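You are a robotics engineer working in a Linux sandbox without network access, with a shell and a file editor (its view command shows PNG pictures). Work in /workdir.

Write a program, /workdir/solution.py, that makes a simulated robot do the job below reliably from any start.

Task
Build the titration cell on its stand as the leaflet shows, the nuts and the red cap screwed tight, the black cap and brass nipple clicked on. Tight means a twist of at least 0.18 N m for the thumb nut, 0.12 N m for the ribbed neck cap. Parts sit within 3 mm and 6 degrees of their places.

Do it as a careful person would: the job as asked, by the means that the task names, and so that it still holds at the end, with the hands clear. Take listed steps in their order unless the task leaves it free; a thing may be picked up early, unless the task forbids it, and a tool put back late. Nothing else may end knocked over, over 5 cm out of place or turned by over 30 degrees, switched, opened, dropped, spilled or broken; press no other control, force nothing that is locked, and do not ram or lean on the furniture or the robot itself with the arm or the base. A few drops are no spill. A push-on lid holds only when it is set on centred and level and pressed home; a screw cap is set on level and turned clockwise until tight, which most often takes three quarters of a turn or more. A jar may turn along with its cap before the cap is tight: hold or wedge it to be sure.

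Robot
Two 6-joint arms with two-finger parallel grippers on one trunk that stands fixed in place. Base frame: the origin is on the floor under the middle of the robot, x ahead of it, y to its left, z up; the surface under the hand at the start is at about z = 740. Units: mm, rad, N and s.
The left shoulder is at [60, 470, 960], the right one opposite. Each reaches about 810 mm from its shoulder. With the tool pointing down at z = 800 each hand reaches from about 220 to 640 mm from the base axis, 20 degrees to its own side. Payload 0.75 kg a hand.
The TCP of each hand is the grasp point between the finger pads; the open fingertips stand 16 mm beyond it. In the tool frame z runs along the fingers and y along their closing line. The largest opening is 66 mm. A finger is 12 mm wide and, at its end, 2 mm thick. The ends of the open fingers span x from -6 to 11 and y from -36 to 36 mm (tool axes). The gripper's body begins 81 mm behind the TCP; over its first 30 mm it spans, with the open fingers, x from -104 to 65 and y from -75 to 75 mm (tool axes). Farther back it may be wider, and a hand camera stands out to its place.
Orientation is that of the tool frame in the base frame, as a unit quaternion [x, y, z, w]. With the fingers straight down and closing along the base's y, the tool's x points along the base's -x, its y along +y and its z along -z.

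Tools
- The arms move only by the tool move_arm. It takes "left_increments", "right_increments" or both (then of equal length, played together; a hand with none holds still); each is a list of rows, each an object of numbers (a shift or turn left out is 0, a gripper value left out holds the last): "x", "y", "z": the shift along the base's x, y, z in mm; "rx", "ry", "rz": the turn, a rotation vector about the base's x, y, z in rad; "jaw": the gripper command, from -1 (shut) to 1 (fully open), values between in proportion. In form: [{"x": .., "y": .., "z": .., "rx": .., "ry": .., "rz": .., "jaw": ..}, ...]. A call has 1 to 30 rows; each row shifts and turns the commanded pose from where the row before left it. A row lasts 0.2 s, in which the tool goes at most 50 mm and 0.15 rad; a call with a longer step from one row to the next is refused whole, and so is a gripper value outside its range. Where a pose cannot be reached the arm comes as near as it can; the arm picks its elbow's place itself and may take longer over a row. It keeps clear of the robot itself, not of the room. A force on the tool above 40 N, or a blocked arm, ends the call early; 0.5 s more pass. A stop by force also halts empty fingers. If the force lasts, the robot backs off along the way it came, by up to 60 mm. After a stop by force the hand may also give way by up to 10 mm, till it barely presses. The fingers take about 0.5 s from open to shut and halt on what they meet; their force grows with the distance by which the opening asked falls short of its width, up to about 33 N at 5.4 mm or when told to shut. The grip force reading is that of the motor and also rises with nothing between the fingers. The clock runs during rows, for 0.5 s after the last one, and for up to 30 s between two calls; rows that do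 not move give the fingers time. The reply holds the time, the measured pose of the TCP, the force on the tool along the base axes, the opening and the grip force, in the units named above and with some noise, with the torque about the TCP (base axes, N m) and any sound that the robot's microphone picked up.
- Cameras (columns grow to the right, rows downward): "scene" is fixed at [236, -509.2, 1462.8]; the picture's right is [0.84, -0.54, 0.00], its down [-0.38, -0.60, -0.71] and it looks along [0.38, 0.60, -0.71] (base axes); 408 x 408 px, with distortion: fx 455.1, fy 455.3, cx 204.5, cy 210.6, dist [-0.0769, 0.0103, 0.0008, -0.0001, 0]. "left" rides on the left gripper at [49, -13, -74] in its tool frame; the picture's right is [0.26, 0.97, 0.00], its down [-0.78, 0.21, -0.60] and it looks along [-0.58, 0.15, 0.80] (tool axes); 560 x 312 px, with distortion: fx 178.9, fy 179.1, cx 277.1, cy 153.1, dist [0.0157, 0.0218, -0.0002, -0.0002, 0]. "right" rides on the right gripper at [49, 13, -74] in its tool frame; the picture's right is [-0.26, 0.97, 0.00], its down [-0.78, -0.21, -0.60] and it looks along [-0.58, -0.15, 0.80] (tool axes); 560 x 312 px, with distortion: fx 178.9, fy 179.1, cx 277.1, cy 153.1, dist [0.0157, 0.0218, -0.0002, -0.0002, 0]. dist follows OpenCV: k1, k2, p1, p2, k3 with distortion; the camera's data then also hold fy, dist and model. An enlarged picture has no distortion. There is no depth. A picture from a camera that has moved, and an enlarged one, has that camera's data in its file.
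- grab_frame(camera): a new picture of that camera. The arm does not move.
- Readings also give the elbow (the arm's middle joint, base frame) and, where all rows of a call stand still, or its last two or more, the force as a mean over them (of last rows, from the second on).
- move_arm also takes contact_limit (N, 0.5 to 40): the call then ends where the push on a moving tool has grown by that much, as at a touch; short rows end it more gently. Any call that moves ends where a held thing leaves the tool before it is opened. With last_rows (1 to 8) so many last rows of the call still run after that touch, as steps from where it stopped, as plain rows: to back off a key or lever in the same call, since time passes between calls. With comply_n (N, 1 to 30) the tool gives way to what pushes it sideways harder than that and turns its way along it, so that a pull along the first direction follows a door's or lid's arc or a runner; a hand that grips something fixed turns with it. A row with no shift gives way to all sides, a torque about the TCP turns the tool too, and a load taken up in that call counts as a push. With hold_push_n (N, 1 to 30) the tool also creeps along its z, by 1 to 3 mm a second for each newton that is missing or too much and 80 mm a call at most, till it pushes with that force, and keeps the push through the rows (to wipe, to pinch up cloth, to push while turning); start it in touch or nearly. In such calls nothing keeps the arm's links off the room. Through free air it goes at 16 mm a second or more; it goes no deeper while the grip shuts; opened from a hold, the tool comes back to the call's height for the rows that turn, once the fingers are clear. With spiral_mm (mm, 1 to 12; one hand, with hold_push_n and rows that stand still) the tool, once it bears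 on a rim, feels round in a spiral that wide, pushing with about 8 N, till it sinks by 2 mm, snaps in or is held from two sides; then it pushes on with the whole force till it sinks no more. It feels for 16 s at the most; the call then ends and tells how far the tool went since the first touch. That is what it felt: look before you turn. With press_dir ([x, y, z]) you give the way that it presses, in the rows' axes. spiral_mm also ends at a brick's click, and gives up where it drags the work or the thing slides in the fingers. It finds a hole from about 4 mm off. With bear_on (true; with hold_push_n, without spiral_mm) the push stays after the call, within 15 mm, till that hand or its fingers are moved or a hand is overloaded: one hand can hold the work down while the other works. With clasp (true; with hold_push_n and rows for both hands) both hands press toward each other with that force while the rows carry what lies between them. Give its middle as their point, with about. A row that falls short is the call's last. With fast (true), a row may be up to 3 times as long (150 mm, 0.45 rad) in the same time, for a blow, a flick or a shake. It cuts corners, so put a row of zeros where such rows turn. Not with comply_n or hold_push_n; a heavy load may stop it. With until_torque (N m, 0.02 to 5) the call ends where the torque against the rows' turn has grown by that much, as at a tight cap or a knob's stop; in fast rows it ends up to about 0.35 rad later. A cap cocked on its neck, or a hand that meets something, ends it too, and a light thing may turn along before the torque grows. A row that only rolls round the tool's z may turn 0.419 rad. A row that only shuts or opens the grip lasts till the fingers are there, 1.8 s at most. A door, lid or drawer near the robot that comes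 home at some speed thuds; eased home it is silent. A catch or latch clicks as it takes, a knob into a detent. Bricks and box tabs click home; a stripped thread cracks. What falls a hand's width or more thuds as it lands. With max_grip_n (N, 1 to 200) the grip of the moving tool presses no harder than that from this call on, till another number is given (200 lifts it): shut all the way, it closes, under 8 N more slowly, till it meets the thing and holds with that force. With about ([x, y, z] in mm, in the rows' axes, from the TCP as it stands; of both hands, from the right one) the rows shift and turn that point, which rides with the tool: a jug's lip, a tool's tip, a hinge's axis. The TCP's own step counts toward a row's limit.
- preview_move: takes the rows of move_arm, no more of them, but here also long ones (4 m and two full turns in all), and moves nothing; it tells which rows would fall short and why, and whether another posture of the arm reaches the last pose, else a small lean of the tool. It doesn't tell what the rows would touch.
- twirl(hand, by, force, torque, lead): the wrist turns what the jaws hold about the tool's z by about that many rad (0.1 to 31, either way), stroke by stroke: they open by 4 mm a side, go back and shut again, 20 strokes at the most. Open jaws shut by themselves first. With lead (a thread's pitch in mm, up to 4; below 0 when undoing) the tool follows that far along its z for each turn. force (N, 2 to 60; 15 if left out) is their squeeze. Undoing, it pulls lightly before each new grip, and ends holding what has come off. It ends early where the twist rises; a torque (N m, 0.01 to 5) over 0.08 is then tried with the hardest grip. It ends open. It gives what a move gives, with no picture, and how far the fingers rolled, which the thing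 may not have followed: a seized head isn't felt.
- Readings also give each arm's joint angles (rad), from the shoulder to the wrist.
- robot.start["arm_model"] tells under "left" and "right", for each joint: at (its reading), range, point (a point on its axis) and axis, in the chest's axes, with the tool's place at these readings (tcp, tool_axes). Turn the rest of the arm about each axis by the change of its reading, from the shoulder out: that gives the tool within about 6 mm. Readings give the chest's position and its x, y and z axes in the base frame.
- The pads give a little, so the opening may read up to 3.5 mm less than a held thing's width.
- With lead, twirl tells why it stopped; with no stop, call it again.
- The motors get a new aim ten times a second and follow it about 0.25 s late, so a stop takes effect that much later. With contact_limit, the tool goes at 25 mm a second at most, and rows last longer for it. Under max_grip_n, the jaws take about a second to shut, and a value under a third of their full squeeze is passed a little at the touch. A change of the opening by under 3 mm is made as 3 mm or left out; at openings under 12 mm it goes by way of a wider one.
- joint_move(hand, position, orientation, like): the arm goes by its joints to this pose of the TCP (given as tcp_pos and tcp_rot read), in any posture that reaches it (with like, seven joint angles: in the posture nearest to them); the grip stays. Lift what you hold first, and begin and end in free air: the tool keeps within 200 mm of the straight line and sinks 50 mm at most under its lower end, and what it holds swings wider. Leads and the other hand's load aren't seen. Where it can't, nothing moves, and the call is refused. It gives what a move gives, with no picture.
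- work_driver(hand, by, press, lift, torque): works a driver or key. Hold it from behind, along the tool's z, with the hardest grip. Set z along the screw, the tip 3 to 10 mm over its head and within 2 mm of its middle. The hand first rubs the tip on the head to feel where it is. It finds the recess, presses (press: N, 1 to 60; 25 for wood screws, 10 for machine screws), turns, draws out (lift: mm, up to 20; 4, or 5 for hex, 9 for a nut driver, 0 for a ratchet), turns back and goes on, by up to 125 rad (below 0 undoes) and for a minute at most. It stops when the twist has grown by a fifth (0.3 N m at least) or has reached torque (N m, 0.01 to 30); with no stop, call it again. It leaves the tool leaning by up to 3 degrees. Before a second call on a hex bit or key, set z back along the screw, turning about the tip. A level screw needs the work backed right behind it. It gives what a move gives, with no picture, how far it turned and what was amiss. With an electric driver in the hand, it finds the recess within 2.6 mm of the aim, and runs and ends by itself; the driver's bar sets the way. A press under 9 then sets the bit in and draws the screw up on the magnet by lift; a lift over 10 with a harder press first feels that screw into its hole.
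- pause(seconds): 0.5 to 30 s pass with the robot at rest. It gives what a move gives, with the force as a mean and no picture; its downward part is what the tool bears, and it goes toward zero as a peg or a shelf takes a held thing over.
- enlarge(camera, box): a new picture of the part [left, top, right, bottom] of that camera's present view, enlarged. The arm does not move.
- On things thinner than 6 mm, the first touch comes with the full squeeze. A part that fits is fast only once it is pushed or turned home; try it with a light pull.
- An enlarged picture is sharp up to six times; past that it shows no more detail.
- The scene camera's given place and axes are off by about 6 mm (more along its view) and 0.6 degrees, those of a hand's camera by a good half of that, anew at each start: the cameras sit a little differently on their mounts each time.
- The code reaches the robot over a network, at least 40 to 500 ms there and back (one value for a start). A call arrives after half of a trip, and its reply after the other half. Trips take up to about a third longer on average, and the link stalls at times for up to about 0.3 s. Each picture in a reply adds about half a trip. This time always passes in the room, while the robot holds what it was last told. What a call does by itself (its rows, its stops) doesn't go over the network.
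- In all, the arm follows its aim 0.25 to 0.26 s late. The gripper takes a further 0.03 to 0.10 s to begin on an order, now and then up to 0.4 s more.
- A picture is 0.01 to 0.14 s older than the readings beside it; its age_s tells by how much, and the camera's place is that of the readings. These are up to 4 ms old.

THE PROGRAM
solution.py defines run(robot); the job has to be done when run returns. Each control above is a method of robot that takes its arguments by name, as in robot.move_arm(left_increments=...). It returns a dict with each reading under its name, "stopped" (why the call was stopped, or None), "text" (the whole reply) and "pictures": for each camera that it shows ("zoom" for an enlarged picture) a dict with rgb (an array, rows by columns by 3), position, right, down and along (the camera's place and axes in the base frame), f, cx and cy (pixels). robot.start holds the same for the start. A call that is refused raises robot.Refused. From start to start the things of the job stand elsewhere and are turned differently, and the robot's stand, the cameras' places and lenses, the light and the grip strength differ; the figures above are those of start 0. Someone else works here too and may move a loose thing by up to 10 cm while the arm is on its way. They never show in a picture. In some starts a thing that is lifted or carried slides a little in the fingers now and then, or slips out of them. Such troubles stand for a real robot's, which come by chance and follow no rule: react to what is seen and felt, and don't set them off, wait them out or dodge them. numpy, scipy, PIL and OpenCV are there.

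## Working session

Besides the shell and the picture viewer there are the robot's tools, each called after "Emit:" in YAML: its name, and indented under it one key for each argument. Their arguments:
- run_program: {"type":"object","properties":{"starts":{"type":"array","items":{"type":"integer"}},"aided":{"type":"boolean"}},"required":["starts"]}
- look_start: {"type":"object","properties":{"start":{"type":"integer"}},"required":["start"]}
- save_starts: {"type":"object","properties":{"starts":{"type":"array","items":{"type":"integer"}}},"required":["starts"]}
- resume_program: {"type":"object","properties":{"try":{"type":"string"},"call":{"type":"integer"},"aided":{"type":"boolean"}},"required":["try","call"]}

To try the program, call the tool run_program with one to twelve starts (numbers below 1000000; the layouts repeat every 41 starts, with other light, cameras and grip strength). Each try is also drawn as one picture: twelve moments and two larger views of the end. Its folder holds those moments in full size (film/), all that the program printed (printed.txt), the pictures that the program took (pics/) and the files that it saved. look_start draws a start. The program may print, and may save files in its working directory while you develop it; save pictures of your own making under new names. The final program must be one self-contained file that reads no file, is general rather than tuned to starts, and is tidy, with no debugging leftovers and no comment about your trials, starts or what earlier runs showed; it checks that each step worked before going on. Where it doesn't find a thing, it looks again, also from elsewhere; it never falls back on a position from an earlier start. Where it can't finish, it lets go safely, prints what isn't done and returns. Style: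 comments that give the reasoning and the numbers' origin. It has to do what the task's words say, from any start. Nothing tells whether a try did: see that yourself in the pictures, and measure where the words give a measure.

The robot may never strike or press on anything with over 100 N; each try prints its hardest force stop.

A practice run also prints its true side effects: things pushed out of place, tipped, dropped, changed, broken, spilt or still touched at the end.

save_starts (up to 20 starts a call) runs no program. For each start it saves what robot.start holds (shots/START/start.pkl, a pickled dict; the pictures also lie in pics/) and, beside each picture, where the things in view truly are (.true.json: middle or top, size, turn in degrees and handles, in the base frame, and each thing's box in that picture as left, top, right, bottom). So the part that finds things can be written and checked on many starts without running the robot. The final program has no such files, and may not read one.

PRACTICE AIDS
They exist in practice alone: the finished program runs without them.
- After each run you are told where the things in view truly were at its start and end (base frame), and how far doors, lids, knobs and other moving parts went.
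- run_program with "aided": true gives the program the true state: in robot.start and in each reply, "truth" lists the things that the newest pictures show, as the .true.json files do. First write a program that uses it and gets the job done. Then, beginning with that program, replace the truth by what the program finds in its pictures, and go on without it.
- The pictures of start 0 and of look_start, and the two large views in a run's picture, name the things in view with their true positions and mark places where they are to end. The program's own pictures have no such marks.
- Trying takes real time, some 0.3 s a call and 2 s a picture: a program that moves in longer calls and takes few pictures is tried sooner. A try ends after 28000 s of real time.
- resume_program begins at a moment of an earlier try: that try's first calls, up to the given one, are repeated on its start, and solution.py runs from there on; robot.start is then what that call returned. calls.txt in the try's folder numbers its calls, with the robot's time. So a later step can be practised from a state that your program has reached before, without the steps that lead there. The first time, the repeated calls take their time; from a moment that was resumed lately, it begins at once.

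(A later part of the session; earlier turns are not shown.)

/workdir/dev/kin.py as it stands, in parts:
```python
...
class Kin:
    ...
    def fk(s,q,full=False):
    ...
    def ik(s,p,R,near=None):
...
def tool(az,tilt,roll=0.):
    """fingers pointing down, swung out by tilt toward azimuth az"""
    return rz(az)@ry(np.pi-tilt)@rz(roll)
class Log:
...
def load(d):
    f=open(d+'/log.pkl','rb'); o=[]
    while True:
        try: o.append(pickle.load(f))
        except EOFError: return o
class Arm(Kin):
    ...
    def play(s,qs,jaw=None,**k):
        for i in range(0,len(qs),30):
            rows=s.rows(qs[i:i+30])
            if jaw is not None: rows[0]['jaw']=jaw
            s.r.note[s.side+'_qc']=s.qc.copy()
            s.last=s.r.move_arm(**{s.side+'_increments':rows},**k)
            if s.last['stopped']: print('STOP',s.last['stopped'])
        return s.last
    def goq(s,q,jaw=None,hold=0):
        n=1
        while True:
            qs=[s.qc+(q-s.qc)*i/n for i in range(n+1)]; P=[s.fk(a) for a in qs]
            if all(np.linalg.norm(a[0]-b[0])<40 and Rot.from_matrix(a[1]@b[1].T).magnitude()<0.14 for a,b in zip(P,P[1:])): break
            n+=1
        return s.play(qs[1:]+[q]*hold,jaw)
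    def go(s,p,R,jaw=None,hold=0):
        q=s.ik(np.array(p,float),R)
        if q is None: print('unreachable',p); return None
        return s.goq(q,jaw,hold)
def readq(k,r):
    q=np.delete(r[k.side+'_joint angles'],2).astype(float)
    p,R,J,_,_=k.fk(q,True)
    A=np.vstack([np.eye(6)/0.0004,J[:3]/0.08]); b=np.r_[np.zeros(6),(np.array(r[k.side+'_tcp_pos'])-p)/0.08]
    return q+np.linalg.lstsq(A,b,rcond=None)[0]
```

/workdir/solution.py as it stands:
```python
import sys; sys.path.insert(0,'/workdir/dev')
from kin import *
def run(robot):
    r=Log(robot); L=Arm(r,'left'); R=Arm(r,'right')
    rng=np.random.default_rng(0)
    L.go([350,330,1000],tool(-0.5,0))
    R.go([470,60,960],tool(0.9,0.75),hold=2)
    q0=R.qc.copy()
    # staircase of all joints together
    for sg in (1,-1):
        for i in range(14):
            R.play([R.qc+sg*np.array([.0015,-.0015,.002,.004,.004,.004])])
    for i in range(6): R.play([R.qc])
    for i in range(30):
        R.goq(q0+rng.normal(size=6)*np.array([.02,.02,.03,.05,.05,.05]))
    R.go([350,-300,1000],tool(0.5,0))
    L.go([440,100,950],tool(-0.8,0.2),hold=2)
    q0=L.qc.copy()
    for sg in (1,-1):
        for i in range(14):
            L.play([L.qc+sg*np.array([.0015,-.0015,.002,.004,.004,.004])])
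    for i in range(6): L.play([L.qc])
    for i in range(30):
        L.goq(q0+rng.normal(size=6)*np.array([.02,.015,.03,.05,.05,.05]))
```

```bash
cd /workdir; ls -la --time-style=full-iso runs/*/solution.py runs/*/log.pkl | tail -4; cat > /tmp/a.py <<'EOF'
import sys,glob; sys.path.insert(0,'/workdir/dev')
from kin import *
np.set_printoptions(precision=1,suppress=True,linewidth=200)
for d in sorted(glob.glob('runs/*'))[-2:]:
  o=load(d); K={s:Kin(s,o[0][3]) for s in ('left','right')}
  for side in K:
    X=[];Y=[]
    for n,name,k,r,note in o[1:]:
        if side+'_increments' not in k: continue
        q=readq(K[side],r); e=(note[side+'_qc']-q)*1000
        J=K[side].fk(q,True)[2]; J[:3]/=1000
        tau=-J.T@np.r_[r[side+'_ft_force'],r[side+'_torque']]
        X.append(e);Y.append(tau)
        if d.endswith('0') and side=='right' and n<48: print(n,r['time_s'],q*1000,e)
    X=np.array(X);Y=np.array(Y)
    print(d,side)
    for j in range(6):
        c=np.polyfit(X[:,j]/1000,Y[:,j],1); print(j,'K %.1f off %.2f res %.2f'%(c[0],c[1],np.std(np.polyval(c,X[:,j]/1000)-Y[:,j])),'e range',np.percentile(X[-30:,j],[10,30,70,90]))
EOF
python3 /tmp/a.py
```

```text
-rw-r--r-- 1 agent agent 307446 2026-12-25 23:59:50.728519395 +0000 runs/004_start0/log.pkl
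-rw-r--r-- 1 agent agent    930 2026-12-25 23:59:06.187748780 +0000 runs/004_start0/solution.py
-rw-r--r-- 1 agent agent 307205 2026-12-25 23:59:52.430496994 +0000 runs/004_start1/log.pkl
-rw-r--r-- 1 agent agent    930 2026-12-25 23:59:06.066347907 +0000 runs/004_start1/solution.py
runs/004_start0 left
0 K 11.1 off -0.14 res 0.25 e range [ 4.4  6.1  8.7 13.3]
1 K 11.5 off -0.02 res 0.53 e range [-31.1 -27.   -8.7   7.7]
2 K 102.4 off 0.50 res 0.81 e range [-11.7  -7.7  -0.4   5.6]
3 K 1.9 off 0.03 res 0.10 e range [-29.6 -24.9 -17.3 -15.4]
4 K 36.6 off 0.34 res 0.64 e range [-19.3 -15.4  -3.4  -0.4]
5 K 2.1 off -0.03 res 0.02 e range [12.2 14.5 20.  23.2]
2 5.1 [ 911.7  695.3 1034.7   16.1  681.    -5. ] [  4.   -2.3  -1.1 -33.4 -15.9  30.1]
3 6.2 [ 911.7  696.  1033.7   28.1  675.5   -9. ] [  5.5  -4.5   1.9 -41.4  -6.4  38.1]
4 7.2 [ 911.2  696.2 1037.    23.   674.9    3. ] [  7.4  -6.2   0.6 -32.4  -1.8  30.1]
5 8.2 [ 911.3  696.5 1040.3   31.   681.1    3. ] [  8.9  -8.   -0.7 -36.4  -4.   34.1]
6 9.2 [ 911.5  696.4 1045.7   33.1  681.4    3. ] [ 10.2  -9.4  -4.1 -34.4  -0.3  38.1]
7 10.3 [ 913.   696.1 1053.7   38.   680.7    7. ] [ 10.1 -10.6 -10.1 -35.3   4.4  38.1]
8 11.3 [ 913.9  695.9 1054.6   43.8  684.5   10. ] [ 10.8 -11.9  -9.  -37.1   4.6  39.1]
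9 12.3 [ 917.9  696.2 1056.3   42.   686.2   19. ] [  8.3 -13.7  -8.7 -31.3   6.9  34.1]
10 13.2 [ 918.2  695.8 1063.3   49.   689.3   21. ] [  9.5 -14.8 -13.7 -34.3   7.8  36.1]
11 14.2 [ 918.3  695.4 1063.3   56.1  705.4   23. ] [ 10.8 -15.9 -11.7 -37.4  -4.3  38.1]
12 15.2 [ 922.2  695.6 1063.2   56.   705.2   28. ] [  8.4 -17.6  -9.6 -33.4  -0.1  37.1]
13 16.2 [ 922.4  694.8 1064.7   57.9  704.8   38. ] [  9.8 -18.3  -9.  -31.2   4.3  31.1]
14 17.4 [ 924.5  694.5 1072.1   64.9  709.2   44. ] [  9.2 -19.5 -14.5 -34.2   3.9  29.1]
15 18.4 [ 928.1  694.  1072.1   60.8  712.4   49. ] [  7.1 -20.5 -12.5 -26.1   4.7  28.1]
16 19.4 [ 928.3  694.3 1072.2   71.9  717.3   49. ] [  8.4 -22.3 -10.6 -33.2   3.8  32.1]
17 20.4 [ 928.5  694.  1072.1   65.9  717.4   49. ] [  6.7 -20.5 -12.5 -31.2  -0.3  28.1]
18 21.4 [ 928.3  693.8 1067.4   60.9  720.8   49. ] [  5.4 -18.8  -9.7 -30.2  -7.7  24.1]
19 22.4 [ 928.3  693.4 1067.6   60.9  711.6   42. ] [  3.9 -16.9 -12.  -34.2  -2.5  27.1]
20 23.4 [ 926.3  693.6 1066.3   64.8  712.1   31. ] [  4.4 -15.6 -12.7 -42.2  -6.9  34.1]
21 24.4 [ 925.7  692.9 1064.7   52.1  711.8   30. ] [  3.4 -13.4 -13.1 -33.5 -10.7  31.1]
22 25.3 [ 923.4  693.1 1063.    52.1  702.    24. ] [  4.2 -12.1 -13.4 -37.4  -4.9  33.1]
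23 26.3 [ 921.4  693.2 1063.2   51.9  700.1   19. ] [  4.8 -10.7 -15.6 -41.2  -7.   34.1]
24 27.3 [ 921.4  692.6 1059.4   37.9  700.4   19. ] [  3.3  -8.6 -13.8 -31.2 -11.3  30.1]
25 28.4 [ 920.7  692.6 1058.6   37.1  696.6   17. ] [  2.4  -7.1 -15.  -34.5 -11.5  28.1]
26 29.4 [ 916.1  692.9 1058.    37.   686.     9. ] [  5.6  -5.9 -16.4 -38.3  -4.9  32.1]
27 30.5 [ 915.4  692.7 1056.    35.1  679.     5. ] [  4.8  -4.2 -16.3 -40.4  -1.9  32.1]
28 31.5 [ 914.1  692.7 1055.4   32.8  678.6    2. ] [  4.6  -2.7 -17.8 -42.2  -5.5  31.1]
29 32.4 [ 912.9  693.2 1051.8   19.   678.8   -2. ] [  4.3  -1.7 -16.2 -32.3  -9.7  31.1]
30 33.4 [ 911.1  693.2 1051.2   23.   675.1   -7. ] [  4.5  -0.2 -17.6 -40.3 -10.   32.1]
31 34.4 [ 911.   693.6 1049.7   23.   675.4   -7. ] [  4.7  -0.6 -16.1 -40.3 -10.2  32.1]
32 35.4 [ 910.8  694.  1048.9   23.   675.2   -7. ] [  4.9  -1.  -15.3 -40.3 -10.1  32.1]
33 36.4 [ 910.7  694.1 1047.6   18.9  675.7   -7. ] [  5.   -1.1 -14.  -36.3 -10.6  32.1]
34 37.4 [ 910.6  694.  1047.2   18.9  675.4   -7. ] [  5.1  -1.  -13.5 -36.2 -10.3  32.1]
35 38.4 [ 910.4  694.1 1046.8   18.9  675.1   -7. ] [  5.2  -1.1 -13.2 -36.2 -10.   32.1]
36 39.4 [ 910.4  695.  1045.3   18.9  674.3   -7. ] [  5.3  -2.  -11.7 -36.2  -9.2  32.1]
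37 40.3 [ 910.2  694.7 1058.7   23.9  645.9   -0. ] [  8.   -4.3  -5.9 -35.9  -7.6  43.2]
38 41.3 [ 929.9  705.3 1029.9  -31.   638.9  -12. ] [ 11.8   6.7 -17.4 -49.6  -4.9  39.2]
39 42.6 [ 864.1  705.4 1016.2  -16.   639.1  -30. ] [  5.1 -16.8 -20.  -37.9  -1.2  39.3]
40 43.8 [ 915.6  708.1 1039.1   85.9  627.6   -0. ] [  8.3   5.8  -9.4 -34.9   4.2  42.7]
41 44.9 [ 926.9  708.5 1031.4  -23.   637.4   10. ] [  6.9 -13.6 -20.1 -40.4   4.8  26.1]
42 45.8 [ 895.7  708.3 1033.1   33.1  675.3   17. ] [ -0.2 -19.5  -4.3 -23.4   0.6  25.9]
43 46.8 [ 895.8  707.2 1065.1   98.1  606.    54. ] [  6.8 -16.7  -8.  -40.8  -3.9  46.8]
44 48.0 [ 931.9  707.8 1064.6   -0.   729.5   96. ] [ 10.7   0.9 -23.1 -33.    8.5  27.1]
45 49.0 [ 942.1  708.7 1060.8  -40.   671.9   33. ] [  9.6  10.6 -16.4 -37.8  -7.   24.9]
46 50.0 [ 887.4  712.1 1062.5   51.1  612.6  -44. ] [  2.5 -11.2 -16.  -33.6  -6.7  36. ]
47 50.9 [ 897.8  698.4 1097.6   -4.9  671.6  -23. ] [  9.2 -28.8 -11.8 -37.3   9.9  35.2]
runs/004_start0 right
0 K 18.9 off -0.10 res 0.36 e range [ 2.5  5.3  8.3 11.9]
1 K 11.5 off -0.12 res 0.71 e range [-29.  -21.4  -0.3   6.9]
2 K 80.0 off 0.65 res 0.97 e range [-22.3 -16.8  -2.8   4. ]
3 K 0.1 off 0.00 res 0.08 e range [-45.9 -40.1 -33.5 -24.5]
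4 K 47.6 off 0.08 res 0.70 e range [-12.1  -7.1   2.6   6.7]
5 K 0.9 off -0.03 res 0.03 e range [24.5 28.9 38.7 45.7]
runs/004_start1 left
0 K 7.9 off -0.10 res 0.28 e range [ 4.3  5.7  9.4 11.5]
1 K 9.4 off -0.10 res 0.67 e range [-33.4 -24.9  -6.8   9.4]
2 K 106.8 off 1.00 res 0.93 e range [-19.8 -16.4  -6.1   2.8]
3 K 5.3 off 0.09 res 0.10 e range [-26.3 -23.3 -15.5 -10.8]
4 K 49.4 off -0.07 res 0.76 e range [-9.5 -6.5  3.3  5.8]
5 K 1.5 off -0.02 res 0.02 e range [ 7.6 14.1 18.3 22.3]
runs/004_start1 right
0 K 30.7 off -0.17 res 0.34 e range [1.4 2.4 6.8 8.7]
1 K 5.9 off -0.12 res 0.63 e range [-36.4 -23.1  -4.3   4.3]
2 K 63.7 off 0.09 res 1.10 e range [-18.  -13.7  -1.6   3.5]
3 K 1.4 off 0.05 res 0.07 e range [-41.  -34.8 -27.3 -23.6]
4 K 47.5 off -0.14 res 0.70 e range [-9.3 -5.6  5.   9.1]
5 K -0.5 off 0.01 res 0.03 e range [21.8 25.6 31.1 34.9]
```

```bash
cd /workdir; cat > /tmp/a.py <<'EOF'
import sys,glob; sys.path.insert(0,'/workdir/dev')
from kin import *
np.set_printoptions(precision=1,suppress=True,linewidth=200)
d='runs/004_start1'
o=load(d); K={s:Kin(s,o[0][3]) for s in ('left','right')}
for n,name,k,r,note in o[1:]:
    side='left' if 'left_increments' in k else 'right'
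    if not (n<8 or 30<n<44 or 64<n<74): continue
    q=readq(K[side],r); pc,Rc=K[side].fk(note[side+'_qc']); p,R=K[side].fk(q)
    Rm=Rot.from_quat(r[side+'_tcp_rot']).as_matrix()
    print(n,side[0],len(k[side+'_increments']),r['time_s'],pc-r[side+'_tcp_pos'],Rot.from_matrix(Rc@Rm.T).as_rotvec()*1000,Rot.from_matrix(R@Rm.T).as_rotvec()*1000,(note[side+'_qc']-q)*1000,r[side+'_ft_force'])
print(o[2][2])
print(o[2][3]['text'])
EOF
python3 /tmp/a.py
```

```text
1 l 5 1.7 [-4.2  0.6  5.9] [  1.8 -25.2  -2.8] [-0.8  1.2 -0.5] [ 12.2 -31.5  15.2 -13.9  -6.5  13. ] [4.9, -1.9, 2.7]
2 r 11 4.7 [2.5 3.5 2.8] [  3.9 -20.1  -7.6] [-1.8  0.4  1.1] [  6.    7.3 -14.8 -31.1  -9.5  26.7] [-4.2, -5.9, 0.2]
3 r 1 5.8 [1.1 2.9 2.6] [  1.8 -15.4 -11.4] [-0.3  0.2 -1.2] [  7.4   5.2 -12.9 -32.1  -3.5  30.7] [-3.6, -5.4, -0.7]
4 r 1 6.8 [0.6 2.4 2.3] [  2.8 -10.  -11.4] [-0.2 -0.4  1.5] [  6.8   3.2  -9.6 -28.1  -1.9  32.7] [-5.5, -5.1, -0.5]
5 r 1 8.0 [0.1 1.7 2. ] [ -4.6 -10.7 -13.2] [-1.5  0.9 -0.9] [  7.9   1.3  -7.1 -34.8   1.   34.7] [-1.1, -2.0, 0.8]
6 r 1 9.1 [-0.5  1.8  3.7] [ -2.2  -8.7 -13.8] [-1.7 -0.9  0.7] [  8.3  -0.5  -9.7 -32.1   5.4  37.7] [1.5, 2.8, 2.1]
7 r 1 10.1 [-0.8  1.8  4.6] [ -3.3 -10.2  -6.7] [-1.2 -0.1  1.4] [  7.9  -2.  -10.  -28.    7.2  27.7] [1.9, 1.1, 0.8]
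31 r 1 35.3 [2.7 2.  4.2] [  4.3 -26.1 -13.2] [-0.9 -0.4 -0.4] [  6.3  -0.3  -4.6 -41.1 -15.   34.7] [-4.4, -5.0, 0.1]
32 r 1 36.4 [2.5 1.9 4. ] [  4.3 -26.1 -13.2] [-0.3 -0.8 -0.5] [  6.4  -0.8  -3.7 -41.  -14.8  34.7] [-3.1, -4.2, 0.1]
33 r 1 37.4 [2.3 1.9 4. ] [  4.3 -26.1 -13.2] [-0.2 -1.  -0.7] [  6.6  -1.2  -3.  -41.  -14.9  34.7] [-4.4, -4.2, -0.4]
34 r 1 38.5 [2.1 1.8 3.9] [  3.2 -23.8 -13.7] [-0.9  1.  -1.3] [  6.8  -1.3  -2.6 -41.  -14.6  34.7] [-2.7, -4.3, -0.5]
35 r 1 39.5 [1.9 1.8 3.8] [  3.2 -23.8 -13.7] [-0.7  0.7 -1.5] [  7.   -1.8  -1.3 -40.9 -15.   34.7] [-3.5, -4.0, 0.2]
36 r 1 40.5 [1.8 1.7 3.8] [  3.2 -23.8 -13.7] [-0.4  0.7 -1.7] [  7.1  -2.   -1.1 -41.1 -14.7  34.7] [-3.1, -3.4, 0.0]
37 r 1 41.7 [-1.4  2.2  3.8] [  0.  -13.   -9.2] [-1.5  2.3 -0.4] [  9.9  -4.4  -0.2 -34.8  -6.1  33.8] [2.7, 1.9, 1.7]
38 r 1 42.8 [-0.7  2.2  4.1] [  0.4 -19.8  -4.5] [-0.5  0.9 -0.4] [  8.9  -3.7  -0.7 -35.4  -7.6  26.8] [-3.9, -6.9, -1.1]
39 r 2 44.0 [ 3.1 -0.6 23.9] [ 19.5 -31.5 -15.3] [-2.5 -1.   0.2] [  1.4 -27.  -14.1 -30.7   5.2  29.9] [2.1, 2.6, -0.2]
40 r 2 45.3 [-0.9  0.7 -0.2] [ -5.4  -6.8 -10.1] [-1.8 -1.3  0.4] [  6.7  -1.2   2.5 -27.9  -2.9  30.3] [0.6, 2.4, 1.5]
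41 r 1 46.3 [ 0.4  2.9 21.1] [ 12.9 -36.8  -5.1] [-0.   0.6  0.2] [ 10.  -20.6 -18.  -44.2   6.6  30.7] [-1.0, -1.3, -1.2]
42 r 1 47.4 [ 1.9 -1.6 17.2] [ 13.  -18.6 -18.4] [-1.6  0.4 -0.4] [  1.5 -26.1  -0.6 -28.    2.9  32.5] [2.3, 2.6, -0.3]
43 r 1 48.4 [-0.8  2.5 17.5] [ 21.1 -22.5 -10.3] [ 0.5 -0.3 -1. ] [  7.7 -23.8  -2.3 -26.3  -5.1  30.4] [4.7, 5.2, 1.7]
65 r 1 73.6 [ 2.8  3.6 10.7] [  3.9 -16.4  -7.6] [-2.2 -0.4  1.7] [  4.7   0.9 -32.3 -24.6  17.1  24.2] [-2.5, -3.4, -0.4]
66 r 2 75.1 [ 2.1 -0.6 16.3] [ 23.6 -25.4 -15.2] [ 1.1  0.8 -1. ] [  1.8 -22.6   3.5 -30.4 -15.5  29.7] [-0.4, -0.3, -1.4]
67 r 11 78.1 [-2.8 -3.7 -0.2] [-13.  -13.7  -5.5] [-1.5 -0.   0.3] [  4.7 -17.2  20.3 -17.1  -9.2  14. ] [3.1, 2.4, 0.2]
68 l 9 80.8 [ 2.4 -4.9  1.5] [  0.5 -19.7   2. ] [ 1.4  0.6 -1. ] [  9.3   7.4 -15.3 -16.5  -7.6  15.3] [-4.8, 4.2, -0.5]
69 l 1 81.8 [ 0.5 -3.6  1.3] [ 1.7 -9.2  7.5] [-0.   2.2 -2.1] [  8.9   4.9 -11.7 -13.4  -0.6  21.3] [-0.4, 1.1, 1.2]
70 l 1 82.9 [-0.5 -2.6  1.2] [  7.7 -10.    4.4] [-0.7 -0.7 -2.6] [ 10.    3.8 -10.5 -16.6   5.4  20.3] [0.8, -0.9, 0.8]
71 l 1 84.0 [-0.8 -2.8  2.6] [ 6.4 -7.5  1.3] [-0.2  0.4  0.3] [  9.6   2.2 -12.8 -12.9   9.2  13.3] [1.7, -2.6, 0.5]
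72 l 1 85.0 [-0.7 -1.8  3.1] [ 4.6 -4.3  8.9] [ 1.3 -0.2 -0. ] [  6.3   0.1 -10.7  -8.5   9.5  17.3] [2.6, -1.9, 1.3]
73 l 1 86.1 [ 0.5 -1.7  3.8] [  7.  -14.3   4.2] [ 0.3 -1.2 -2.6] [  7.9  -0.7 -11.8 -17.5   7.1  18.3] [0.1, -0.3, -0.2]
{'right_increments': [{'x': 18.42681785692878, 'y': 24.033593808046447, 'z': -8.48803656288294, 'rx': 0.06319242232098791, 'ry': -0.05631621215888114, 'rz': 0.09905489647097605}, {'x': 18.019421448804962, 'y': 23.750683953523094, 'z': -7.720144384648393, 'rx': 0.058112078682867295, 'ry': -0.06245974555905369, 'rz': 0.09864363175321242}, {'x': 17.512240021726427, 'y': 23.350606640294913, 'z': -6.947564449443462, 'rx': 0.05311590414440395, 'ry': -0.06856687642975924, 'rz': 0.09754246223961911}, {'x': 16.90811174767805, 'y': 22.834307237873787, 'z': -6.178903411846704, 'rx': 0.04824279065881959, 'ry': -0.07459410201498594, 'rz': 0.09576056854883074}, {'x': 16.210529206116576, 'y': 22.203416358095012, 'z': -5.422642713556002, 'rx': 0.04353050213827736, 'ry': -0.08049823982257374, 'rz': 0.09331202897792815}, {'x': 15.42361410698743, 'y': 21.46024586256526, 'z': -4.687069997948242, 'rx': 0.039015382812663306, 'ry': -0.08623672560663556, 'rz': 0.09021571742510148}, {'x': 14.552087271990786, 'y': 20.607780517974803, 'z': -3.9802121969723885, 'rx': 0.03473207779165157, 'ry': -0.09176790912132933, 'rz': 0.08649516666326527}, {'x': 13.60123411090808, 'y': 19.64966530837998, 'z': -3.309770793605935, 'rx': 0.030713268031901945, 'ry': -0.09705134562102498, 'rz': 0.08217839796073072}, {'x': 12.576865865590321, 'y': 18.590188441969403, 'z': -2.683059746369395, 'rx': 0.02698942179130265, 'ry': -0.1020480810910892, 'rz': 0.07729771829004718}, {'x': 0.0, 'y': 0.0, 'z': 0.0, 'rx': 2.7755575615628914e-17, 'ry': 0.0, 'rz': -2.7755575615628914e-17}, {'x': 0.0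, 'y': 0.0, 'z': 0.0, 'rx': 0.0, 'ry': 0.0, 'rz': 0.0}]}
time_s: 4.7
left_tcp_pos: [353.3, 330.8, 993.2]
left_tcp_rot: [0.246, 0.969, -0.005, -0.013]
left_ft_force: [3.6, -0.8, 0.2]
left_mean force: [4.09, -1.74, 0.74]
left_torque: [0.06, 0.09, 0.0]
left_finger_gap: 66.0
left_grip_force: 0.0
left_joint angles: [0.435, -0.072, 0.0, 1.88, 0.014, 1.358, -0.068]
left_elbow: [94.0, 453.8, 1263.3]
right_tcp_pos: [467.5, 56.5, 957.2]
right_tcp_rot: [-0.407, 0.84, 0.163, 0.32]
right_ft_force: [-4.2, -5.9, 0.2]
right_mean force: [-4.25, -5.43, -0.66]
right_torque: [-0.12, 0.09, 0.0]
right_finger_gap: 66.0
right_grip_force: 0.1
right_joint angles: [0.909, 0.686, 0.0, 1.049, 0.014, 0.674, -0.002]
right_elbow: [205.0, -284.2, 1154.1]
right joints allow a turn about the tool's z of: [2.967, -2.967]
chest position: [0.0, 0.1, 960.2]
chest axes: [[1.0, 0.0, 0.0], [0.0, 1.0, 0.0], [0.0, 0.0, 1.0]]
```

```bash
cd /workdir; python3 -c "
import sys; sys.path.insert(0,'dev')
from kin import *
for s in range(6):
  d=pickle.load(open(f'shots/{s}/start.pkl','rb'))
  print(d['left_tcp_rot'],d['right_tcp_rot'],d['left_ft_force'],d['right_ft_force'])
"
cat > solution.py <<'EOF'
import sys; sys.path.insert(0,'/workdir/dev')
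from kin import *
def jm(a,p,R):
    a.qc=a.ik(np.array(p,float),R); a.r.note[a.side+'_qc']=a.qc.copy()
    a.last=a.r.joint_move(hand=a.side,position=list(map(float,p)),orientation=Rot.from_matrix(R).as_quat().tolist(),like=np.insert(a.qc,2,0).tolist())
def run(robot):
    r=Log(robot); L=Arm(r,'left'); R=Arm(r,'right')
    rng=np.random.default_rng(0)
    jm(L,[350,330,1000],tool(-0.5,0))
    jm(R,[470,60,980],tool(0.9,0.75))
    q0=R.qc.copy()
    for sg in (1,-1,-1,1):
        for i in range(8):
            R.play([R.qc+sg*np.array([.003,-.005,.005,.006,.006,.006])])
    for i in range(3): R.play([R.qc])
    for i in range(20):
        R.goq(q0+rng.normal(size=6)*np.array([.02,.02,.03,.05,.05,.05]))
    R.go([350,-300,1000],tool(0.5,0))
    for i in range(10):
        R.goq(R.qc+rng.normal(size=6)*np.array([.02,.02,.03,.05,.05,.05]))
    R.go([470,60,980],tool(0.9,0.75))
    for i in range(10):
        R.goq(q0+rng.normal(size=6)*np.array([.02,.02,.03,.05,.05,.05]))
    jm(R,[470,60,980],tool(0.9,0.75))
    for i in range(10):
        R.goq(q0+rng.normal(size=6)*np.array([.02,.02,.03,.05,.05,.05]))
EOF
```

```text
[0.001, 1.0, 0.005, -0.002] [-0.001, 1.0, -0.004, -0.002] [0.5, 0.2, 0.0] [-0.4, -0.4, 0.3]
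[0.001, 1.0, 0.003, -0.004] [-0.001, 1.0, -0.005, -0.004] [-0.7, 0.3, 0.1] [-0.2, -0.2, -0.1]
[0.0, 1.0, 0.003, -0.006] [0.0, 1.0, -0.005, -0.004] [-0.4, 0.8, 0.7] [0.9, -0.9, 0.0]
[0.001, 1.0, 0.003, -0.005] [-0.002, 1.0, -0.004, -0.004] [0.6, 0.3, -0.9] [0.7, -0.7, -0.4]
[0.001, 1.0, 0.004, -0.006] [0.0, 1.0, -0.004, -0.004] [-0.3, -0.8, -0.3] [-0.1, 0.5, -1.0]
[0.0, 1.0, 0.004, -0.004] [-0.001, 1.0, -0.003, -0.004] [0.1, 0.9, 0.1] [-0.5, 0.2, 0.4]
```

Emit:
run_program:
  starts: [1]

```text
start 1: the program ran to its end; ended at 104 s after 90 calls; force stops 0; side effects: none; picture: runs/005_start1/film.png
truly, at the start (base frame, mm): cell stand middle [447.0, 98.0, 813.0], turned -92.0 degrees; cell cup middle [583.0, 144.0, 777.0], turned -68.0 degrees; cell gasket middle [412.0, 250.0, 745.0], turned -103.0 degrees; cell head middle [463.0, 417.0, 754.0], turned -85.0 degrees; spacer middle [475.0, -70.0, 784.0], turned -107.0 degrees; spacer middle [460.0, -123.0, 784.0], turned -107.0 degrees; small stir bar middle [444.0, -176.0, 756.0], turned -107.0 degrees; joint sleeve middle [422.0, -55.0, 754.0], turned -107.0 degrees; joint sleeve middle [407.0, -108.0, 754.0], turned -107.0 degrees; joint sleeve middle [391.0, -160.0, 754.0], turned -107.0 degrees; septum plug middle [376.0, -213.0, 751.0], turned -107.0 degrees; generator electrode middle [644.0, -132.0, 806.0], turned -105.0 degrees; indicator electrode middle [618.0, -228.0, 810.0], turned -105.0 degrees; gas inlet middle [657.0, -84.0, 807.0], turned -105.0 degrees; bead tube middle [631.0, -180.0, 848.0], turned -105.0 degrees; vent stopper middle [428.0, -229.0, 754.0], turned -107.0 degrees
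truly, at the end (base frame, mm): cell stand middle [447.0, 98.0, 813.0], turned -92.0 degrees; cell cup middle [583.0, 144.0, 777.0], turned -68.0 degrees; cell gasket middle [412.0, 250.0, 745.0], turned -103.0 degrees; cell head middle [463.0, 417.0, 754.0], turned -85.0 degrees; spacer middle [475.0, -70.0, 784.0], turned -107.0 degrees; spacer middle [460.0, -123.0, 784.0], turned -107.0 degrees; small stir bar middle [444.0, -176.0, 756.0], turned -107.0 degrees; joint sleeve middle [422.0, -55.0, 754.0], turned -107.0 degrees; joint sleeve middle [407.0, -108.0, 754.0], turned -107.0 degrees; joint sleeve middle [391.0, -160.0, 754.0], turned -107.0 degrees; septum plug middle [376.0, -213.0, 751.0], turned -107.0 degrees; generator electrode middle [644.0, -132.0, 806.0], turned -105.0 degrees; indicator electrode middle [618.0, -228.0, 810.0], turned -105.0 degrees; gas inlet middle [657.0, -84.0, 807.0], turned -105.0 degrees; bead tube middle [631.0, -180.0, 848.0], turned -105.0 degrees; vent stopper middle [428.0, -229.0, 754.0], turned -107.0 degrees
```

```bash
cd /workdir; cat > /tmp/a.py <<'EOF'
import sys,glob; sys.path.insert(0,'/workdir/dev')
from kin import *
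np.set_printoptions(precision=0,suppress=True,linewidth=200,formatter={'float':lambda x:'%5.0f'%x})
d=sorted(glob.glob('runs/*'))[-1]
o=load(d); K={s:Kin(s,o[0][3]) for s in ('left','right')}
side='right';qp=None
for n,name,k,r,note in o[2:]:
    q=readq(K[side],r)
    if qp is None: qp=q
    print(n,name[0],(q-qp)*1000,(note[side+'_qc']-q)*1000); qp=q
EOF
python3 /tmp/a.py
```

```text
2 j [    0     0     0     0     0     0] [    1    -8   -15     3   -12    -5]
3 m [    2     2    -5     2     0     2] [    2   -14    -5     7    -7    -1]
4 m [    2    -0     8    10    -4     3] [    3   -19    -8     3     3     2]
5 m [    1     0     1    10    15     2] [    4   -24    -4    -1    -6     6]
6 m [    3     0     2     2     0     5] [    4   -29    -2     3    -0     7]
7 m [    4    -0     3     9     5     4] [    4   -34    -0     0     0     9]
8 m [    6    -1    14     2    -0    15] [    0   -38    -9     4     6     0]
9 m [    1    -0    -0     7    11     0] [    2   -43    -4     3     1     6]
10 m [    2    -2    11     8    -0     2] [    3   -46   -10     1     7    10]
11 m [    0    -0    -0     2     1     0] [   -0   -41   -15    -7     0     4]
12 m [    0    -0    -0   -16    -5     0] [   -3   -36   -19     3    -1    -2]
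13 m [   -2    -0    -7    -7     0    -2] [   -5   -30   -17     4    -7    -6]
14 m [   -5    -0    -7    -1    -3    -5] [   -3   -25   -15    -1    -9    -7]
15 m [   -7     1    -9    -2    -7   -19] [    1   -21   -11    -5    -8     6]
16 m [    0     1    -8   -10    -2    -2] [   -2   -16    -8    -1   -13     2]
17 m [   -5     1    -6    -4    -5    -5] [   -1   -12    -6    -3   -14     1]
18 m [    0     6    -8   -10    -2     0] [   -4   -13    -4     1   -18    -5]
19 m [   -4     7   -12    -6    -3    -4] [   -3   -15     3     1   -20    -7]
20 m [   -4     3    -1    -1    -8   -17] [   -2   -14    -1    -4   -18     4]
21 m [   -3     4    -2    -2    -8    -5] [   -2   -13    -4    -8   -16     3]
22 m [   -4     2    -0    -9   -12    -5] [   -1   -10    -8    -5   -10     2]
23 m [   -2     5    -2    -5    -4    -2] [   -2   -10   -11    -6   -12    -2]
24 m [   -1     7   -10   -16    -2     0] [   -4   -12    -6     4   -17    -8]
25 m [   -7     8   -11     4   -12   -18] [   -0   -15     1    -6   -11     4]
26 m [   -1     5    -4    -9    -5     2] [   -2   -15    -1    -3   -12    -4]
27 m [   -1     0    -1     5     7    -2] [    1   -20     5    -2   -12     4]
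28 m [    0     0    13     5    -6     0] [    4   -25    -3    -1     0    10]
29 m [    2    -0     1     6     3     2] [    5   -30     1    -1     4    14]
30 m [    6     0     5     3     7    21] [    3   -35     1     2     3    -1]
31 m [    2    -1     1     4    12     2] [    4   -40     5     4    -3     3]
32 m [    3    -1     9     8     3     3] [    4   -44     1     2     0     6]
33 m [    1    -0     1    14     6     0] [    6   -49     5    -6     0    12]
34 m [    6    -0     9     4    10     7] [    3   -54     1    -4    -3    11]
35 m [    0    -0     0     0     0     0] [    3   -53     1    -4    -4    11]
36 m [    0    -1     1     0     1     0] [    3   -52     0    -4    -5    11]
37 m [   -0    -1     0    -0     1     0] [    3   -51    -0    -4    -5    11]
38 m [    3    -2    19     0   -26    26] [    3   -52    -0     1    -6     3]
39 m [   24    -0   -24   -65    -4   -10] [    3   -30   -16    -2    -6    -3]
40 m [  -67    -0   -19    26    -1   -23] [   -3   -53   -14    -1    -1     2]
41 m [   55    -1    24    89    -7    42] [   -4   -27    -4    14     0    -6]
42 m [    4     0   -12   -97    13    -9] [    2   -46   -11    -3    -2    -4]
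43 m [  -33    -1     4    59    29     2] [   -4   -51     3    11     2     1]
44 m [    2    -2    28    58   -63    54] [    1   -47     3     1    -9     5]
45 m [   38    -0    -1   -86   118    21] [    3   -29   -11    -4     9     6]
46 m [    8     0    -5   -37   -45   -66] [    4   -19    -4   -11   -19     7]
47 m [  -55    -1    -0    77   -70   -61] [   -2   -36    -1     7    -8     2]
48 m [   14   -16    41   -54    63    22] [    1   -52    -2     1     4     0]
49 m [   39     6   -14   -82   -12    49] [    2    -9   -21    -2     2    -2]
50 m [   -8     1     6    38   -21     6] [   -2   -48     8     4   -13     5]
51 m [  -19    15   -28    35     3   -93] [   -1   -11   -12     3    -1    -3]
52 m [  -26     0    -0    96    -7   134] [   -1   -39    -0     4   -13     2]
53 m [   16     0   -15   -96    35   -27] [    2   -20   -16    -1     2    -4]
54 m [    9    -5   -39   -29    23    -9] [    2   -58    -4    -6    -8     3]
55 m [    1    -6    41    -4   -47    -4] [   -5   -62    22     4   -22   -12]
56 m [  -40    -1   -14    63    10   -28] [   -7   -31    -7    11    -0    -5]
57 m [   50   -17    80    40    28    41] [    2   -37   -27     2    17     2]
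58 m [ -390  -720   772   -21   606   -44] [   -8   -38     9     2     4    -5]
59 m [    5    -2     9   -66     2   -38] [    3   -20     3    -3    -4    -6]
60 m [  -25     0    -6   -51   -43     1] [   -1   -14    -8    -4   -14     7]
61 m [    9    13    -1    40    54    61] [   -2    -1    -8     8     2     3]
62 m [  -42    24     3    25    18    21] [   -8     0    -0     4     2     2]
63 m [   -2     3   -38    -2   -33    56] [    0   -10   -19     1    -4    -0]
64 m [   -2     0   -22   -23    -4   -66] [   -4    -8   -23    -1    -1    -9]
65 m [    5     1   -34  -115    18   -16] [   -3   -11   -24    -6     6    -8]
66 m [  -13    -1    33    -5     5   -77] [   -1   -14    -3    -3     6    -5]
67 m [   34    -0    35    -3    43    14] [   -2     4    -6     2     9    -0]
68 m [   14     3   -38    47   -76    -5] [   -4    -2   -12     6   -12    -7]
69 m [  390   663  -772   134  -595    33] [    4    -5   -10     5   -21     4]
70 m [   -0     1    -1     2   -23    18] [   -0   -27     9    -7   -20    12]
71 m [   -3    35     0   -25   -79   -68] [   -3   -14     1     4   -16   -11]
72 m [   28     1    -9    98    14    26] [    0   -44    -9    12     3    -1]
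73 m [  -27    -0   -14   -94    -5    63] [   -4   -31    -7    -7    -9     2]
74 m [   20     0    17   -39    38    31] [    2   -52     1    -2    10     3]
75 m [   -5    14   -12    82    18   -33] [   -6   -10   -16    10     6    -5]
76 m [   -2   -15    -9   121     9  -117] [   -6   -53    -8    14     3   -17]
77 m [  -13    -2     9   -72    50    77] [   -6   -26    -7     0     7    -0]
78 m [   -0    -9     0  -136     9    82] [   -2   -51   -13    -5     8     5]
79 m [  -16    -0   -37    12  -196  -126] [   -2   -54    -8     8   -12    -6]
80 j [   21    -2    37    55   147    44] [    3   -29     8     1    -3     7]
81 m [   25     0    16   -20    89    12] [    3   -36    18    -4    -4     5]
82 m [  -29    31   -12   -28   -65   -14] [   -1    -9    -6   -12   -18     7]
83 m [   28   -29    33    91   -59    17] [   -0   -50    -5     1    -2     0]
84 m [  -34    26   -39   -59   -10   -24] [   -5   -10   -11    -5   -12    -1]
85 m [   13     1    -4    -2   -21   -16] [   -1   -43    -5    10    -8    -9]
86 m [   49     0    -2   -38     8    21] [    5   -38    -8   -10     6    10]
87 m [  -48   -21   -14   122    77    -7] [   -2   -52    -9     6     0    -1]
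88 m [   -1    -1   -44   -63   -71   -26] [   -5   -47   -15     4    -5    -6]
89 m [  -12    -2    51   -68    73    80] [   -2   -20   -13    -6     8     2]
90 m [   -6    -0    21    77   -77     4] [   -2   -23    -7     4   -10     2]
```

```bash
cd /workdir; cat >> dev/kin.py <<'EOF'
def jm(a,p,R):
    a.qc=a.ik(np.array(p,float),R); a.r.note[a.side+'_qc']=a.qc.copy()
    a.last=a.r.joint_move(hand=a.side,position=list(map(float,p)),orientation=Rot.from_matrix(R).as_quat().tolist(),like=np.insert(a.qc,2,0).tolist())
EOF
cat > solution.py <<'EOF'
import sys; sys.path.insert(0,'/workdir/dev')
from kin import *
def run(robot):
    r=Log(robot); L=Arm(r,'left'); R=Arm(r,'right')
    jm(L,[350,330,1000],tool(-0.5,0))
    jm(R,[470,60,980],tool(0.9,0.75))
    E=np.eye(6)
    for i in range(6): R.play([R.qc+1e-5*E[0]])
    for i in range(22): R.play([R.qc+0.003*E[5]])
    for i in range(16): R.play([R.qc+0.003*E[2]])
    for i in range(16): R.play([R.qc+0.0015*E[0]])
    for i in range(12): R.play([R.qc+0.003*E[1]])
EOF
```

```text
(no output)
```

Emit:
run_program:
  starts: [1]

```text
start 1: the program ran to its end; ended at 80 s after 74 calls; force stops 0; side effects: none; picture: runs/006_start1/film.png
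truly, at the start (base frame, mm): cell stand middle [447.0, 98.0, 813.0], turned -92.0 degrees; cell cup middle [583.0, 144.0, 777.0], turned -68.0 degrees; cell gasket middle [412.0, 250.0, 745.0], turned -103.0 degrees; cell head middle [463.0, 417.0, 754.0], turned -85.0 degrees; spacer middle [475.0, -70.0, 784.0], turned -107.0 degrees; spacer middle [460.0, -123.0, 784.0], turned -107.0 degrees; small stir bar middle [444.0, -176.0, 756.0], turned -107.0 degrees; joint sleeve middle [422.0, -55.0, 754.0], turned -107.0 degrees; joint sleeve middle [407.0, -108.0, 754.0], turned -107.0 degrees; joint sleeve middle [391.0, -160.0, 754.0], turned -107.0 degrees; septum plug middle [376.0, -213.0, 751.0], turned -107.0 degrees; generator electrode middle [644.0, -132.0, 806.0], turned -105.0 degrees; indicator electrode middle [618.0, -228.0, 810.0], turned -105.0 degrees; gas inlet middle [657.0, -84.0, 807.0], turned -105.0 degrees; bead tube middle [631.0, -180.0, 848.0], turned -105.0 degrees; vent stopper middle [428.0, -229.0, 754.0], turned -107.0 degrees
truly, at the end (base frame, mm): cell stand middle [447.0, 98.0, 813.0], turned -92.0 degrees; cell cup middle [583.0, 144.0, 777.0], turned -68.0 degrees; cell gasket middle [412.0, 250.0, 745.0], turned -103.0 degrees; cell head middle [463.0, 417.0, 754.0], turned -85.0 degrees; spacer middle [475.0, -70.0, 784.0], turned -107.0 degrees; spacer middle [460.0, -123.0, 784.0], turned -107.0 degrees; small stir bar middle [444.0, -176.0, 756.0], turned -107.0 degrees; joint sleeve middle [422.0, -55.0, 754.0], turned -107.0 degrees; joint sleeve middle [407.0, -108.0, 754.0], turned -107.0 degrees; joint sleeve middle [391.0, -160.0, 754.0], turned -107.0 degrees; septum plug middle [376.0, -213.0, 751.0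], turned -107.0 degrees; generator electrode middle [644.0, -132.0, 806.0], turned -105.0 degrees; indicator electrode middle [618.0, -228.0, 810.0], turned -105.0 degrees; gas inlet middle [657.0, -84.0, 807.0], turned -105.0 degrees; bead tube middle [631.0, -180.0, 848.0], turned -105.0 degrees; vent stopper middle [428.0, -229.0, 754.0], turned -107.0 degrees
```

```bash
cd /workdir; python3 /tmp/a.py | sed 's/   */ /g'
```

```text
2 j [ 0 0 0 0 0 0] [ 1 -8 -15 3 -12 -5]
3 m [ 0 2 -5 0 0 -2] [ 1 -9 -9 3 -12 -3]
4 m [ 0 1 -1 0 0 0] [ 1 -10 -8 3 -13 -3]
5 m [ 0 0 -0 0 -0 0] [ 1 -10 -8 3 -12 -3]
6 m [ 0 1 -2 0 0 0] [ 1 -11 -6 3 -13 -3]
7 m [ 0 0 -0 0 -0 0] [ 1 -11 -5 3 -12 -3]
8 m [ 0 0 -0 0 -0 0] [ 1 -11 -5 3 -12 -3]
9 m [ -0 -0 0 -0 -7 0] [ 1 -11 -5 3 -5 0]
10 m [ 0 0 0 0 -0 0] [ 0 -11 -5 3 -5 3]
11 m [ 0 0 0 -2 -0 0] [ 0 -11 -6 5 -5 6]
12 m [ -1 1 -0 5 -4 11] [ 1 -13 -5 0 -1 -2]
13 m [ 0 0 -0 -3 2 1] [ 0 -13 -5 3 -3 0]
14 m [ 0 0 0 0 0 0] [ 0 -13 -5 3 -3 3]
15 m [ 0 0 -2 -0 4 0] [ 0 -14 -4 3 -7 6]
16 m [ -0 0 -0 -0 -0 7] [ 0 -14 -3 3 -7 2]
17 m [ 0 0 -0 0 -0 4] [ 0 -14 -3 3 -7 1]
18 m [ 0 0 0 0 -2 0] [ 0 -14 -4 3 -5 4]
19 m [ 0 0 -0 0 -0 10] [ -0 -14 -4 3 -5 -3]
20 m [ -0 0 0 0 -0 0] [ -0 -15 -4 3 -5 0]
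21 m [ 0 -0 2 0 -0 0] [ -0 -14 -5 3 -5 3]
22 m [ 0 0 1 0 -2 0] [ -0 -14 -6 3 -3 6]
23 m [ -0 0 -0 -0 -0 9] [ -0 -15 -6 3 -3 0]
24 m [ -0 0 0 0 -0 0] [ -0 -15 -6 3 -3 3]
25 m [ -0 0 0 0 -0 0] [ -0 -15 -6 3 -3 6]
26 m [ -0 1 -1 -0 0 7] [ -0 -16 -4 3 -4 2]
27 m [ -0 1 -1 -0 -0 0] [ -0 -16 -4 3 -4 5]
28 m [ -0 0 0 -0 0 5] [ 0 -16 -4 3 -4 3]
29 m [ -0 0 0 0 -0 2] [ 0 -17 -4 3 -4 4]
30 m [ -0 -0 1 -0 -0 0] [ 0 -16 -5 3 -3 7]
31 m [ 0 0 0 0 4 9] [ 0 -16 -2 3 -7 -2]
32 m [ -0 0 -0 0 1 0] [ 0 -16 1 3 -8 -2]
33 m [ -0 0 0 -0 -3 0] [ 0 -17 3 3 -5 -2]
34 m [ 0 -0 14 -4 -9 3] [ 0 -17 -8 7 4 -5]
35 m [ 1 0 1 -5 0 4] [ -1 -17 -5 12 3 -9]
36 m [ -0 0 -0 4 4 0] [ -1 -17 -2 8 -1 -9]
37 m [ 0 -0 1 0 -0 0] [ -1 -17 -0 8 -0 -9]
38 m [ 0 1 -2 1 11 0] [ -1 -18 4 7 -11 -9]
39 m [ 0 -0 -0 0 4 0] [ -1 -18 8 7 -15 -9]
40 m [ -0 0 0 -0 -4 0] [ -1 -18 10 7 -11 -9]
41 m [ 0 0 9 0 -9 0] [ -1 -18 4 7 -2 -9]
42 m [ 0 0 0 -7 2 1] [ -1 -19 7 14 -4 -10]
43 m [ 0 -0 5 0 -0 0] [ -1 -18 5 14 -4 -10]
44 m [ 0 0 9 2 -3 0] [ -2 -19 -1 12 -1 -10]
45 m [ -0 -0 8 4 -2 -3] [ -1 -18 -6 8 2 -7]
46 m [ 0 0 -1 1 3 -7] [ -1 -18 -2 7 -2 0]
47 m [ -0 0 -0 -0 -0 0] [ 0 -18 -2 7 -2 0]
48 m [ 0 1 -0 0 -0 0] [ 2 -19 -2 7 -1 0]
49 m [ 1 -0 1 -0 -0 4] [ 2 -19 -3 7 -1 -4]
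50 m [ 1 1 -0 -1 0 1] [ 2 -19 -3 8 -2 -5]
51 m [ 2 0 0 -2 0 4] [ 1 -20 -3 10 -2 -9]
52 m [ 3 0 -0 -2 -0 1] [ 0 -20 -3 12 -2 -10]
53 m [ 2 -0 0 -0 0 -1] [ -0 -20 -3 12 -2 -9]
54 m [ 1 -0 1 2 -2 -2] [ 0 -20 -4 10 -0 -7]
55 m [ 2 0 0 -0 0 2] [ -0 -20 -4 10 -0 -9]
56 m [ 4 -0 0 -4 0 3] [ -3 -20 -5 14 -0 -12]
57 m [ 0 0 1 0 -2 2] [ -1 -20 -5 14 1 -14]
58 m [ 0 0 2 2 -2 -5] [ -0 -20 -7 12 3 -9]
59 m [ 1 -0 1 0 -0 -2] [ 0 -20 -8 12 4 -7]
60 m [ 1 0 0 0 0 0] [ 1 -20 -9 12 4 -7]
61 m [ 4 0 1 -2 0 5] [ -2 -20 -9 14 3 -12]
62 m [ 0 -0 0 4 0 -8] [ -1 -20 -9 10 3 -4]
63 m [ -0 0 -4 5 12 0] [ -1 -17 -5 5 -9 -4]
64 m [ 0 0 0 -2 -5 0] [ -1 -14 -5 7 -4 -4]
65 m [ 0 -0 3 -1 -5 1] [ -2 -11 -8 8 2 -5]
66 m [ 1 1 0 3 -0 2] [ -2 -9 -9 5 2 -7]
67 m [ -1 1 0 -5 0 0] [ -2 -7 -9 10 1 -7]
68 m [ 1 3 -1 -2 2 0] [ -2 -7 -8 12 -0 -7]
69 m [ -0 7 -0 4 5 0] [ -2 -11 -8 8 -5 -7]
70 m [ -0 3 -1 -0 0 0] [ -2 -11 -7 8 -6 -7]
71 m [ -0 6 -2 0 0 0] [ -2 -14 -5 8 -6 -7]
72 m [ 0 6 -3 -4 -1 0] [ -2 -17 -1 12 -5 -7]
73 m [ -0 1 -2 -0 1 2] [ -2 -15 0 12 -6 -9]
74 m [ -0 4 0 4 -0 0] [ -2 -16 0 8 -5 -9]
```

```bash
cd /workdir; cat > solution.py <<'EOF'
import sys; sys.path.insert(0,'/workdir/dev')
from kin import *
def run(robot):
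    r=Log(robot); L=Arm(r,'left'); R=Arm(r,'right')
    jm(L,[350,330,1000],tool(-0.5,0))
    jm(R,[470,60,980],tool(0.9,0.75))
    E=np.eye(6)
    r.pause(seconds=10)
    sg=1
    for step,rows in [(0.0001,1),(0.0003,1),(0.001,1),(0.003,1),(0.01,1),(0.03,1),(0.0001,10),(0.0003,10),(0.001,10),(0.003,10)]:
        r.note['tag']=(step,rows)
        for i in range(16):
            s=sg if i<8 else -sg
            if step*rows>=0.01: s=1 if i%4<2 else -1
            R.play([R.qc+s*step*(k+1)*E[0] for k in range(rows)])
    for step,rows in [(0.001,10),(0.01,1)]:
        r.note['tag']=(step,rows,'limit')
        for i in range(16):
            s=1 if i%4<2 else -1
            R.play([R.qc+s*step*(k+1)*E[0] for k in range(rows)],contact_limit=30)
EOF
cat > /tmp/b.py <<'EOF'
import sys,glob; sys.path.insert(0,'/workdir/dev')
from kin import *
np.set_printoptions(precision=1,suppress=True,linewidth=200)
d=sorted(glob.glob('runs/*'))[-1]
o=load(d); K={s:Kin(s,o[0][3]) for s in ('left','right')}
side='right';qp=None; G={}
for n,name,k,r,note in o[2:]:
    q=readq(K[side],r)
    if 'tag' in note: G.setdefault(note['tag'],[]).append(np.r_[(q-qp)*1000,(note[side+'_qc']-q)*1000])
    qp=q
for t,v in G.items():
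    v=np.array(v); print(t,'dq rms',np.sqrt((v[:,1:6]**2).mean(0)),'e1',v[:,6].round(0).astype(int),'e std',v[:,7:].std(0))
EOF
```

```text
(no output)
```

Emit:
run_program:
  starts: [1]

```text
start 1: the program ran to its end; ended at 362 s after 195 calls; force stops 0; side effects: none; picture: runs/007_start1/film.png
truly, at the start (base frame, mm): cell stand middle [447.0, 98.0, 813.0], turned -92.0 degrees; cell cup middle [583.0, 144.0, 777.0], turned -68.0 degrees; cell gasket middle [412.0, 250.0, 745.0], turned -103.0 degrees; cell head middle [463.0, 417.0, 754.0], turned -85.0 degrees; spacer middle [475.0, -70.0, 784.0], turned -107.0 degrees; spacer middle [460.0, -123.0, 784.0], turned -107.0 degrees; small stir bar middle [444.0, -176.0, 756.0], turned -107.0 degrees; joint sleeve middle [422.0, -55.0, 754.0], turned -107.0 degrees; joint sleeve middle [407.0, -108.0, 754.0], turned -107.0 degrees; joint sleeve middle [391.0, -160.0, 754.0], turned -107.0 degrees; septum plug middle [376.0, -213.0, 751.0], turned -107.0 degrees; generator electrode middle [644.0, -132.0, 806.0], turned -105.0 degrees; indicator electrode middle [618.0, -228.0, 810.0], turned -105.0 degrees; gas inlet middle [657.0, -84.0, 807.0], turned -105.0 degrees; bead tube middle [631.0, -180.0, 848.0], turned -105.0 degrees; vent stopper middle [428.0, -229.0, 754.0], turned -107.0 degrees
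truly, at the end (base frame, mm): cell stand middle [447.0, 98.0, 813.0], turned -92.0 degrees; cell cup middle [583.0, 144.0, 777.0], turned -68.0 degrees; cell gasket middle [412.0, 250.0, 745.0], turned -103.0 degrees; cell head middle [463.0, 417.0, 754.0], turned -85.0 degrees; spacer middle [475.0, -70.0, 784.0], turned -107.0 degrees; spacer middle [460.0, -123.0, 784.0], turned -107.0 degrees; small stir bar middle [444.0, -176.0, 756.0], turned -107.0 degrees; joint sleeve middle [422.0, -55.0, 754.0], turned -107.0 degrees; joint sleeve middle [407.0, -108.0, 754.0], turned -107.0 degrees; joint sleeve middle [391.0, -160.0, 754.0], turned -107.0 degrees; septum plug middle [376.0, -213.0, 751.0], turned -107.0 degrees; generator electrode middle [644.0, -132.0, 806.0], turned -105.0 degrees; indicator electrode middle [618.0, -228.0, 810.0], turned -105.0 degrees; gas inlet middle [657.0, -84.0, 807.0], turned -105.0 degrees; bead tube middle [631.0, -180.0, 848.0], turned -105.0 degrees; vent stopper middle [428.0, -229.0, 754.0], turned -107.0 degrees
```

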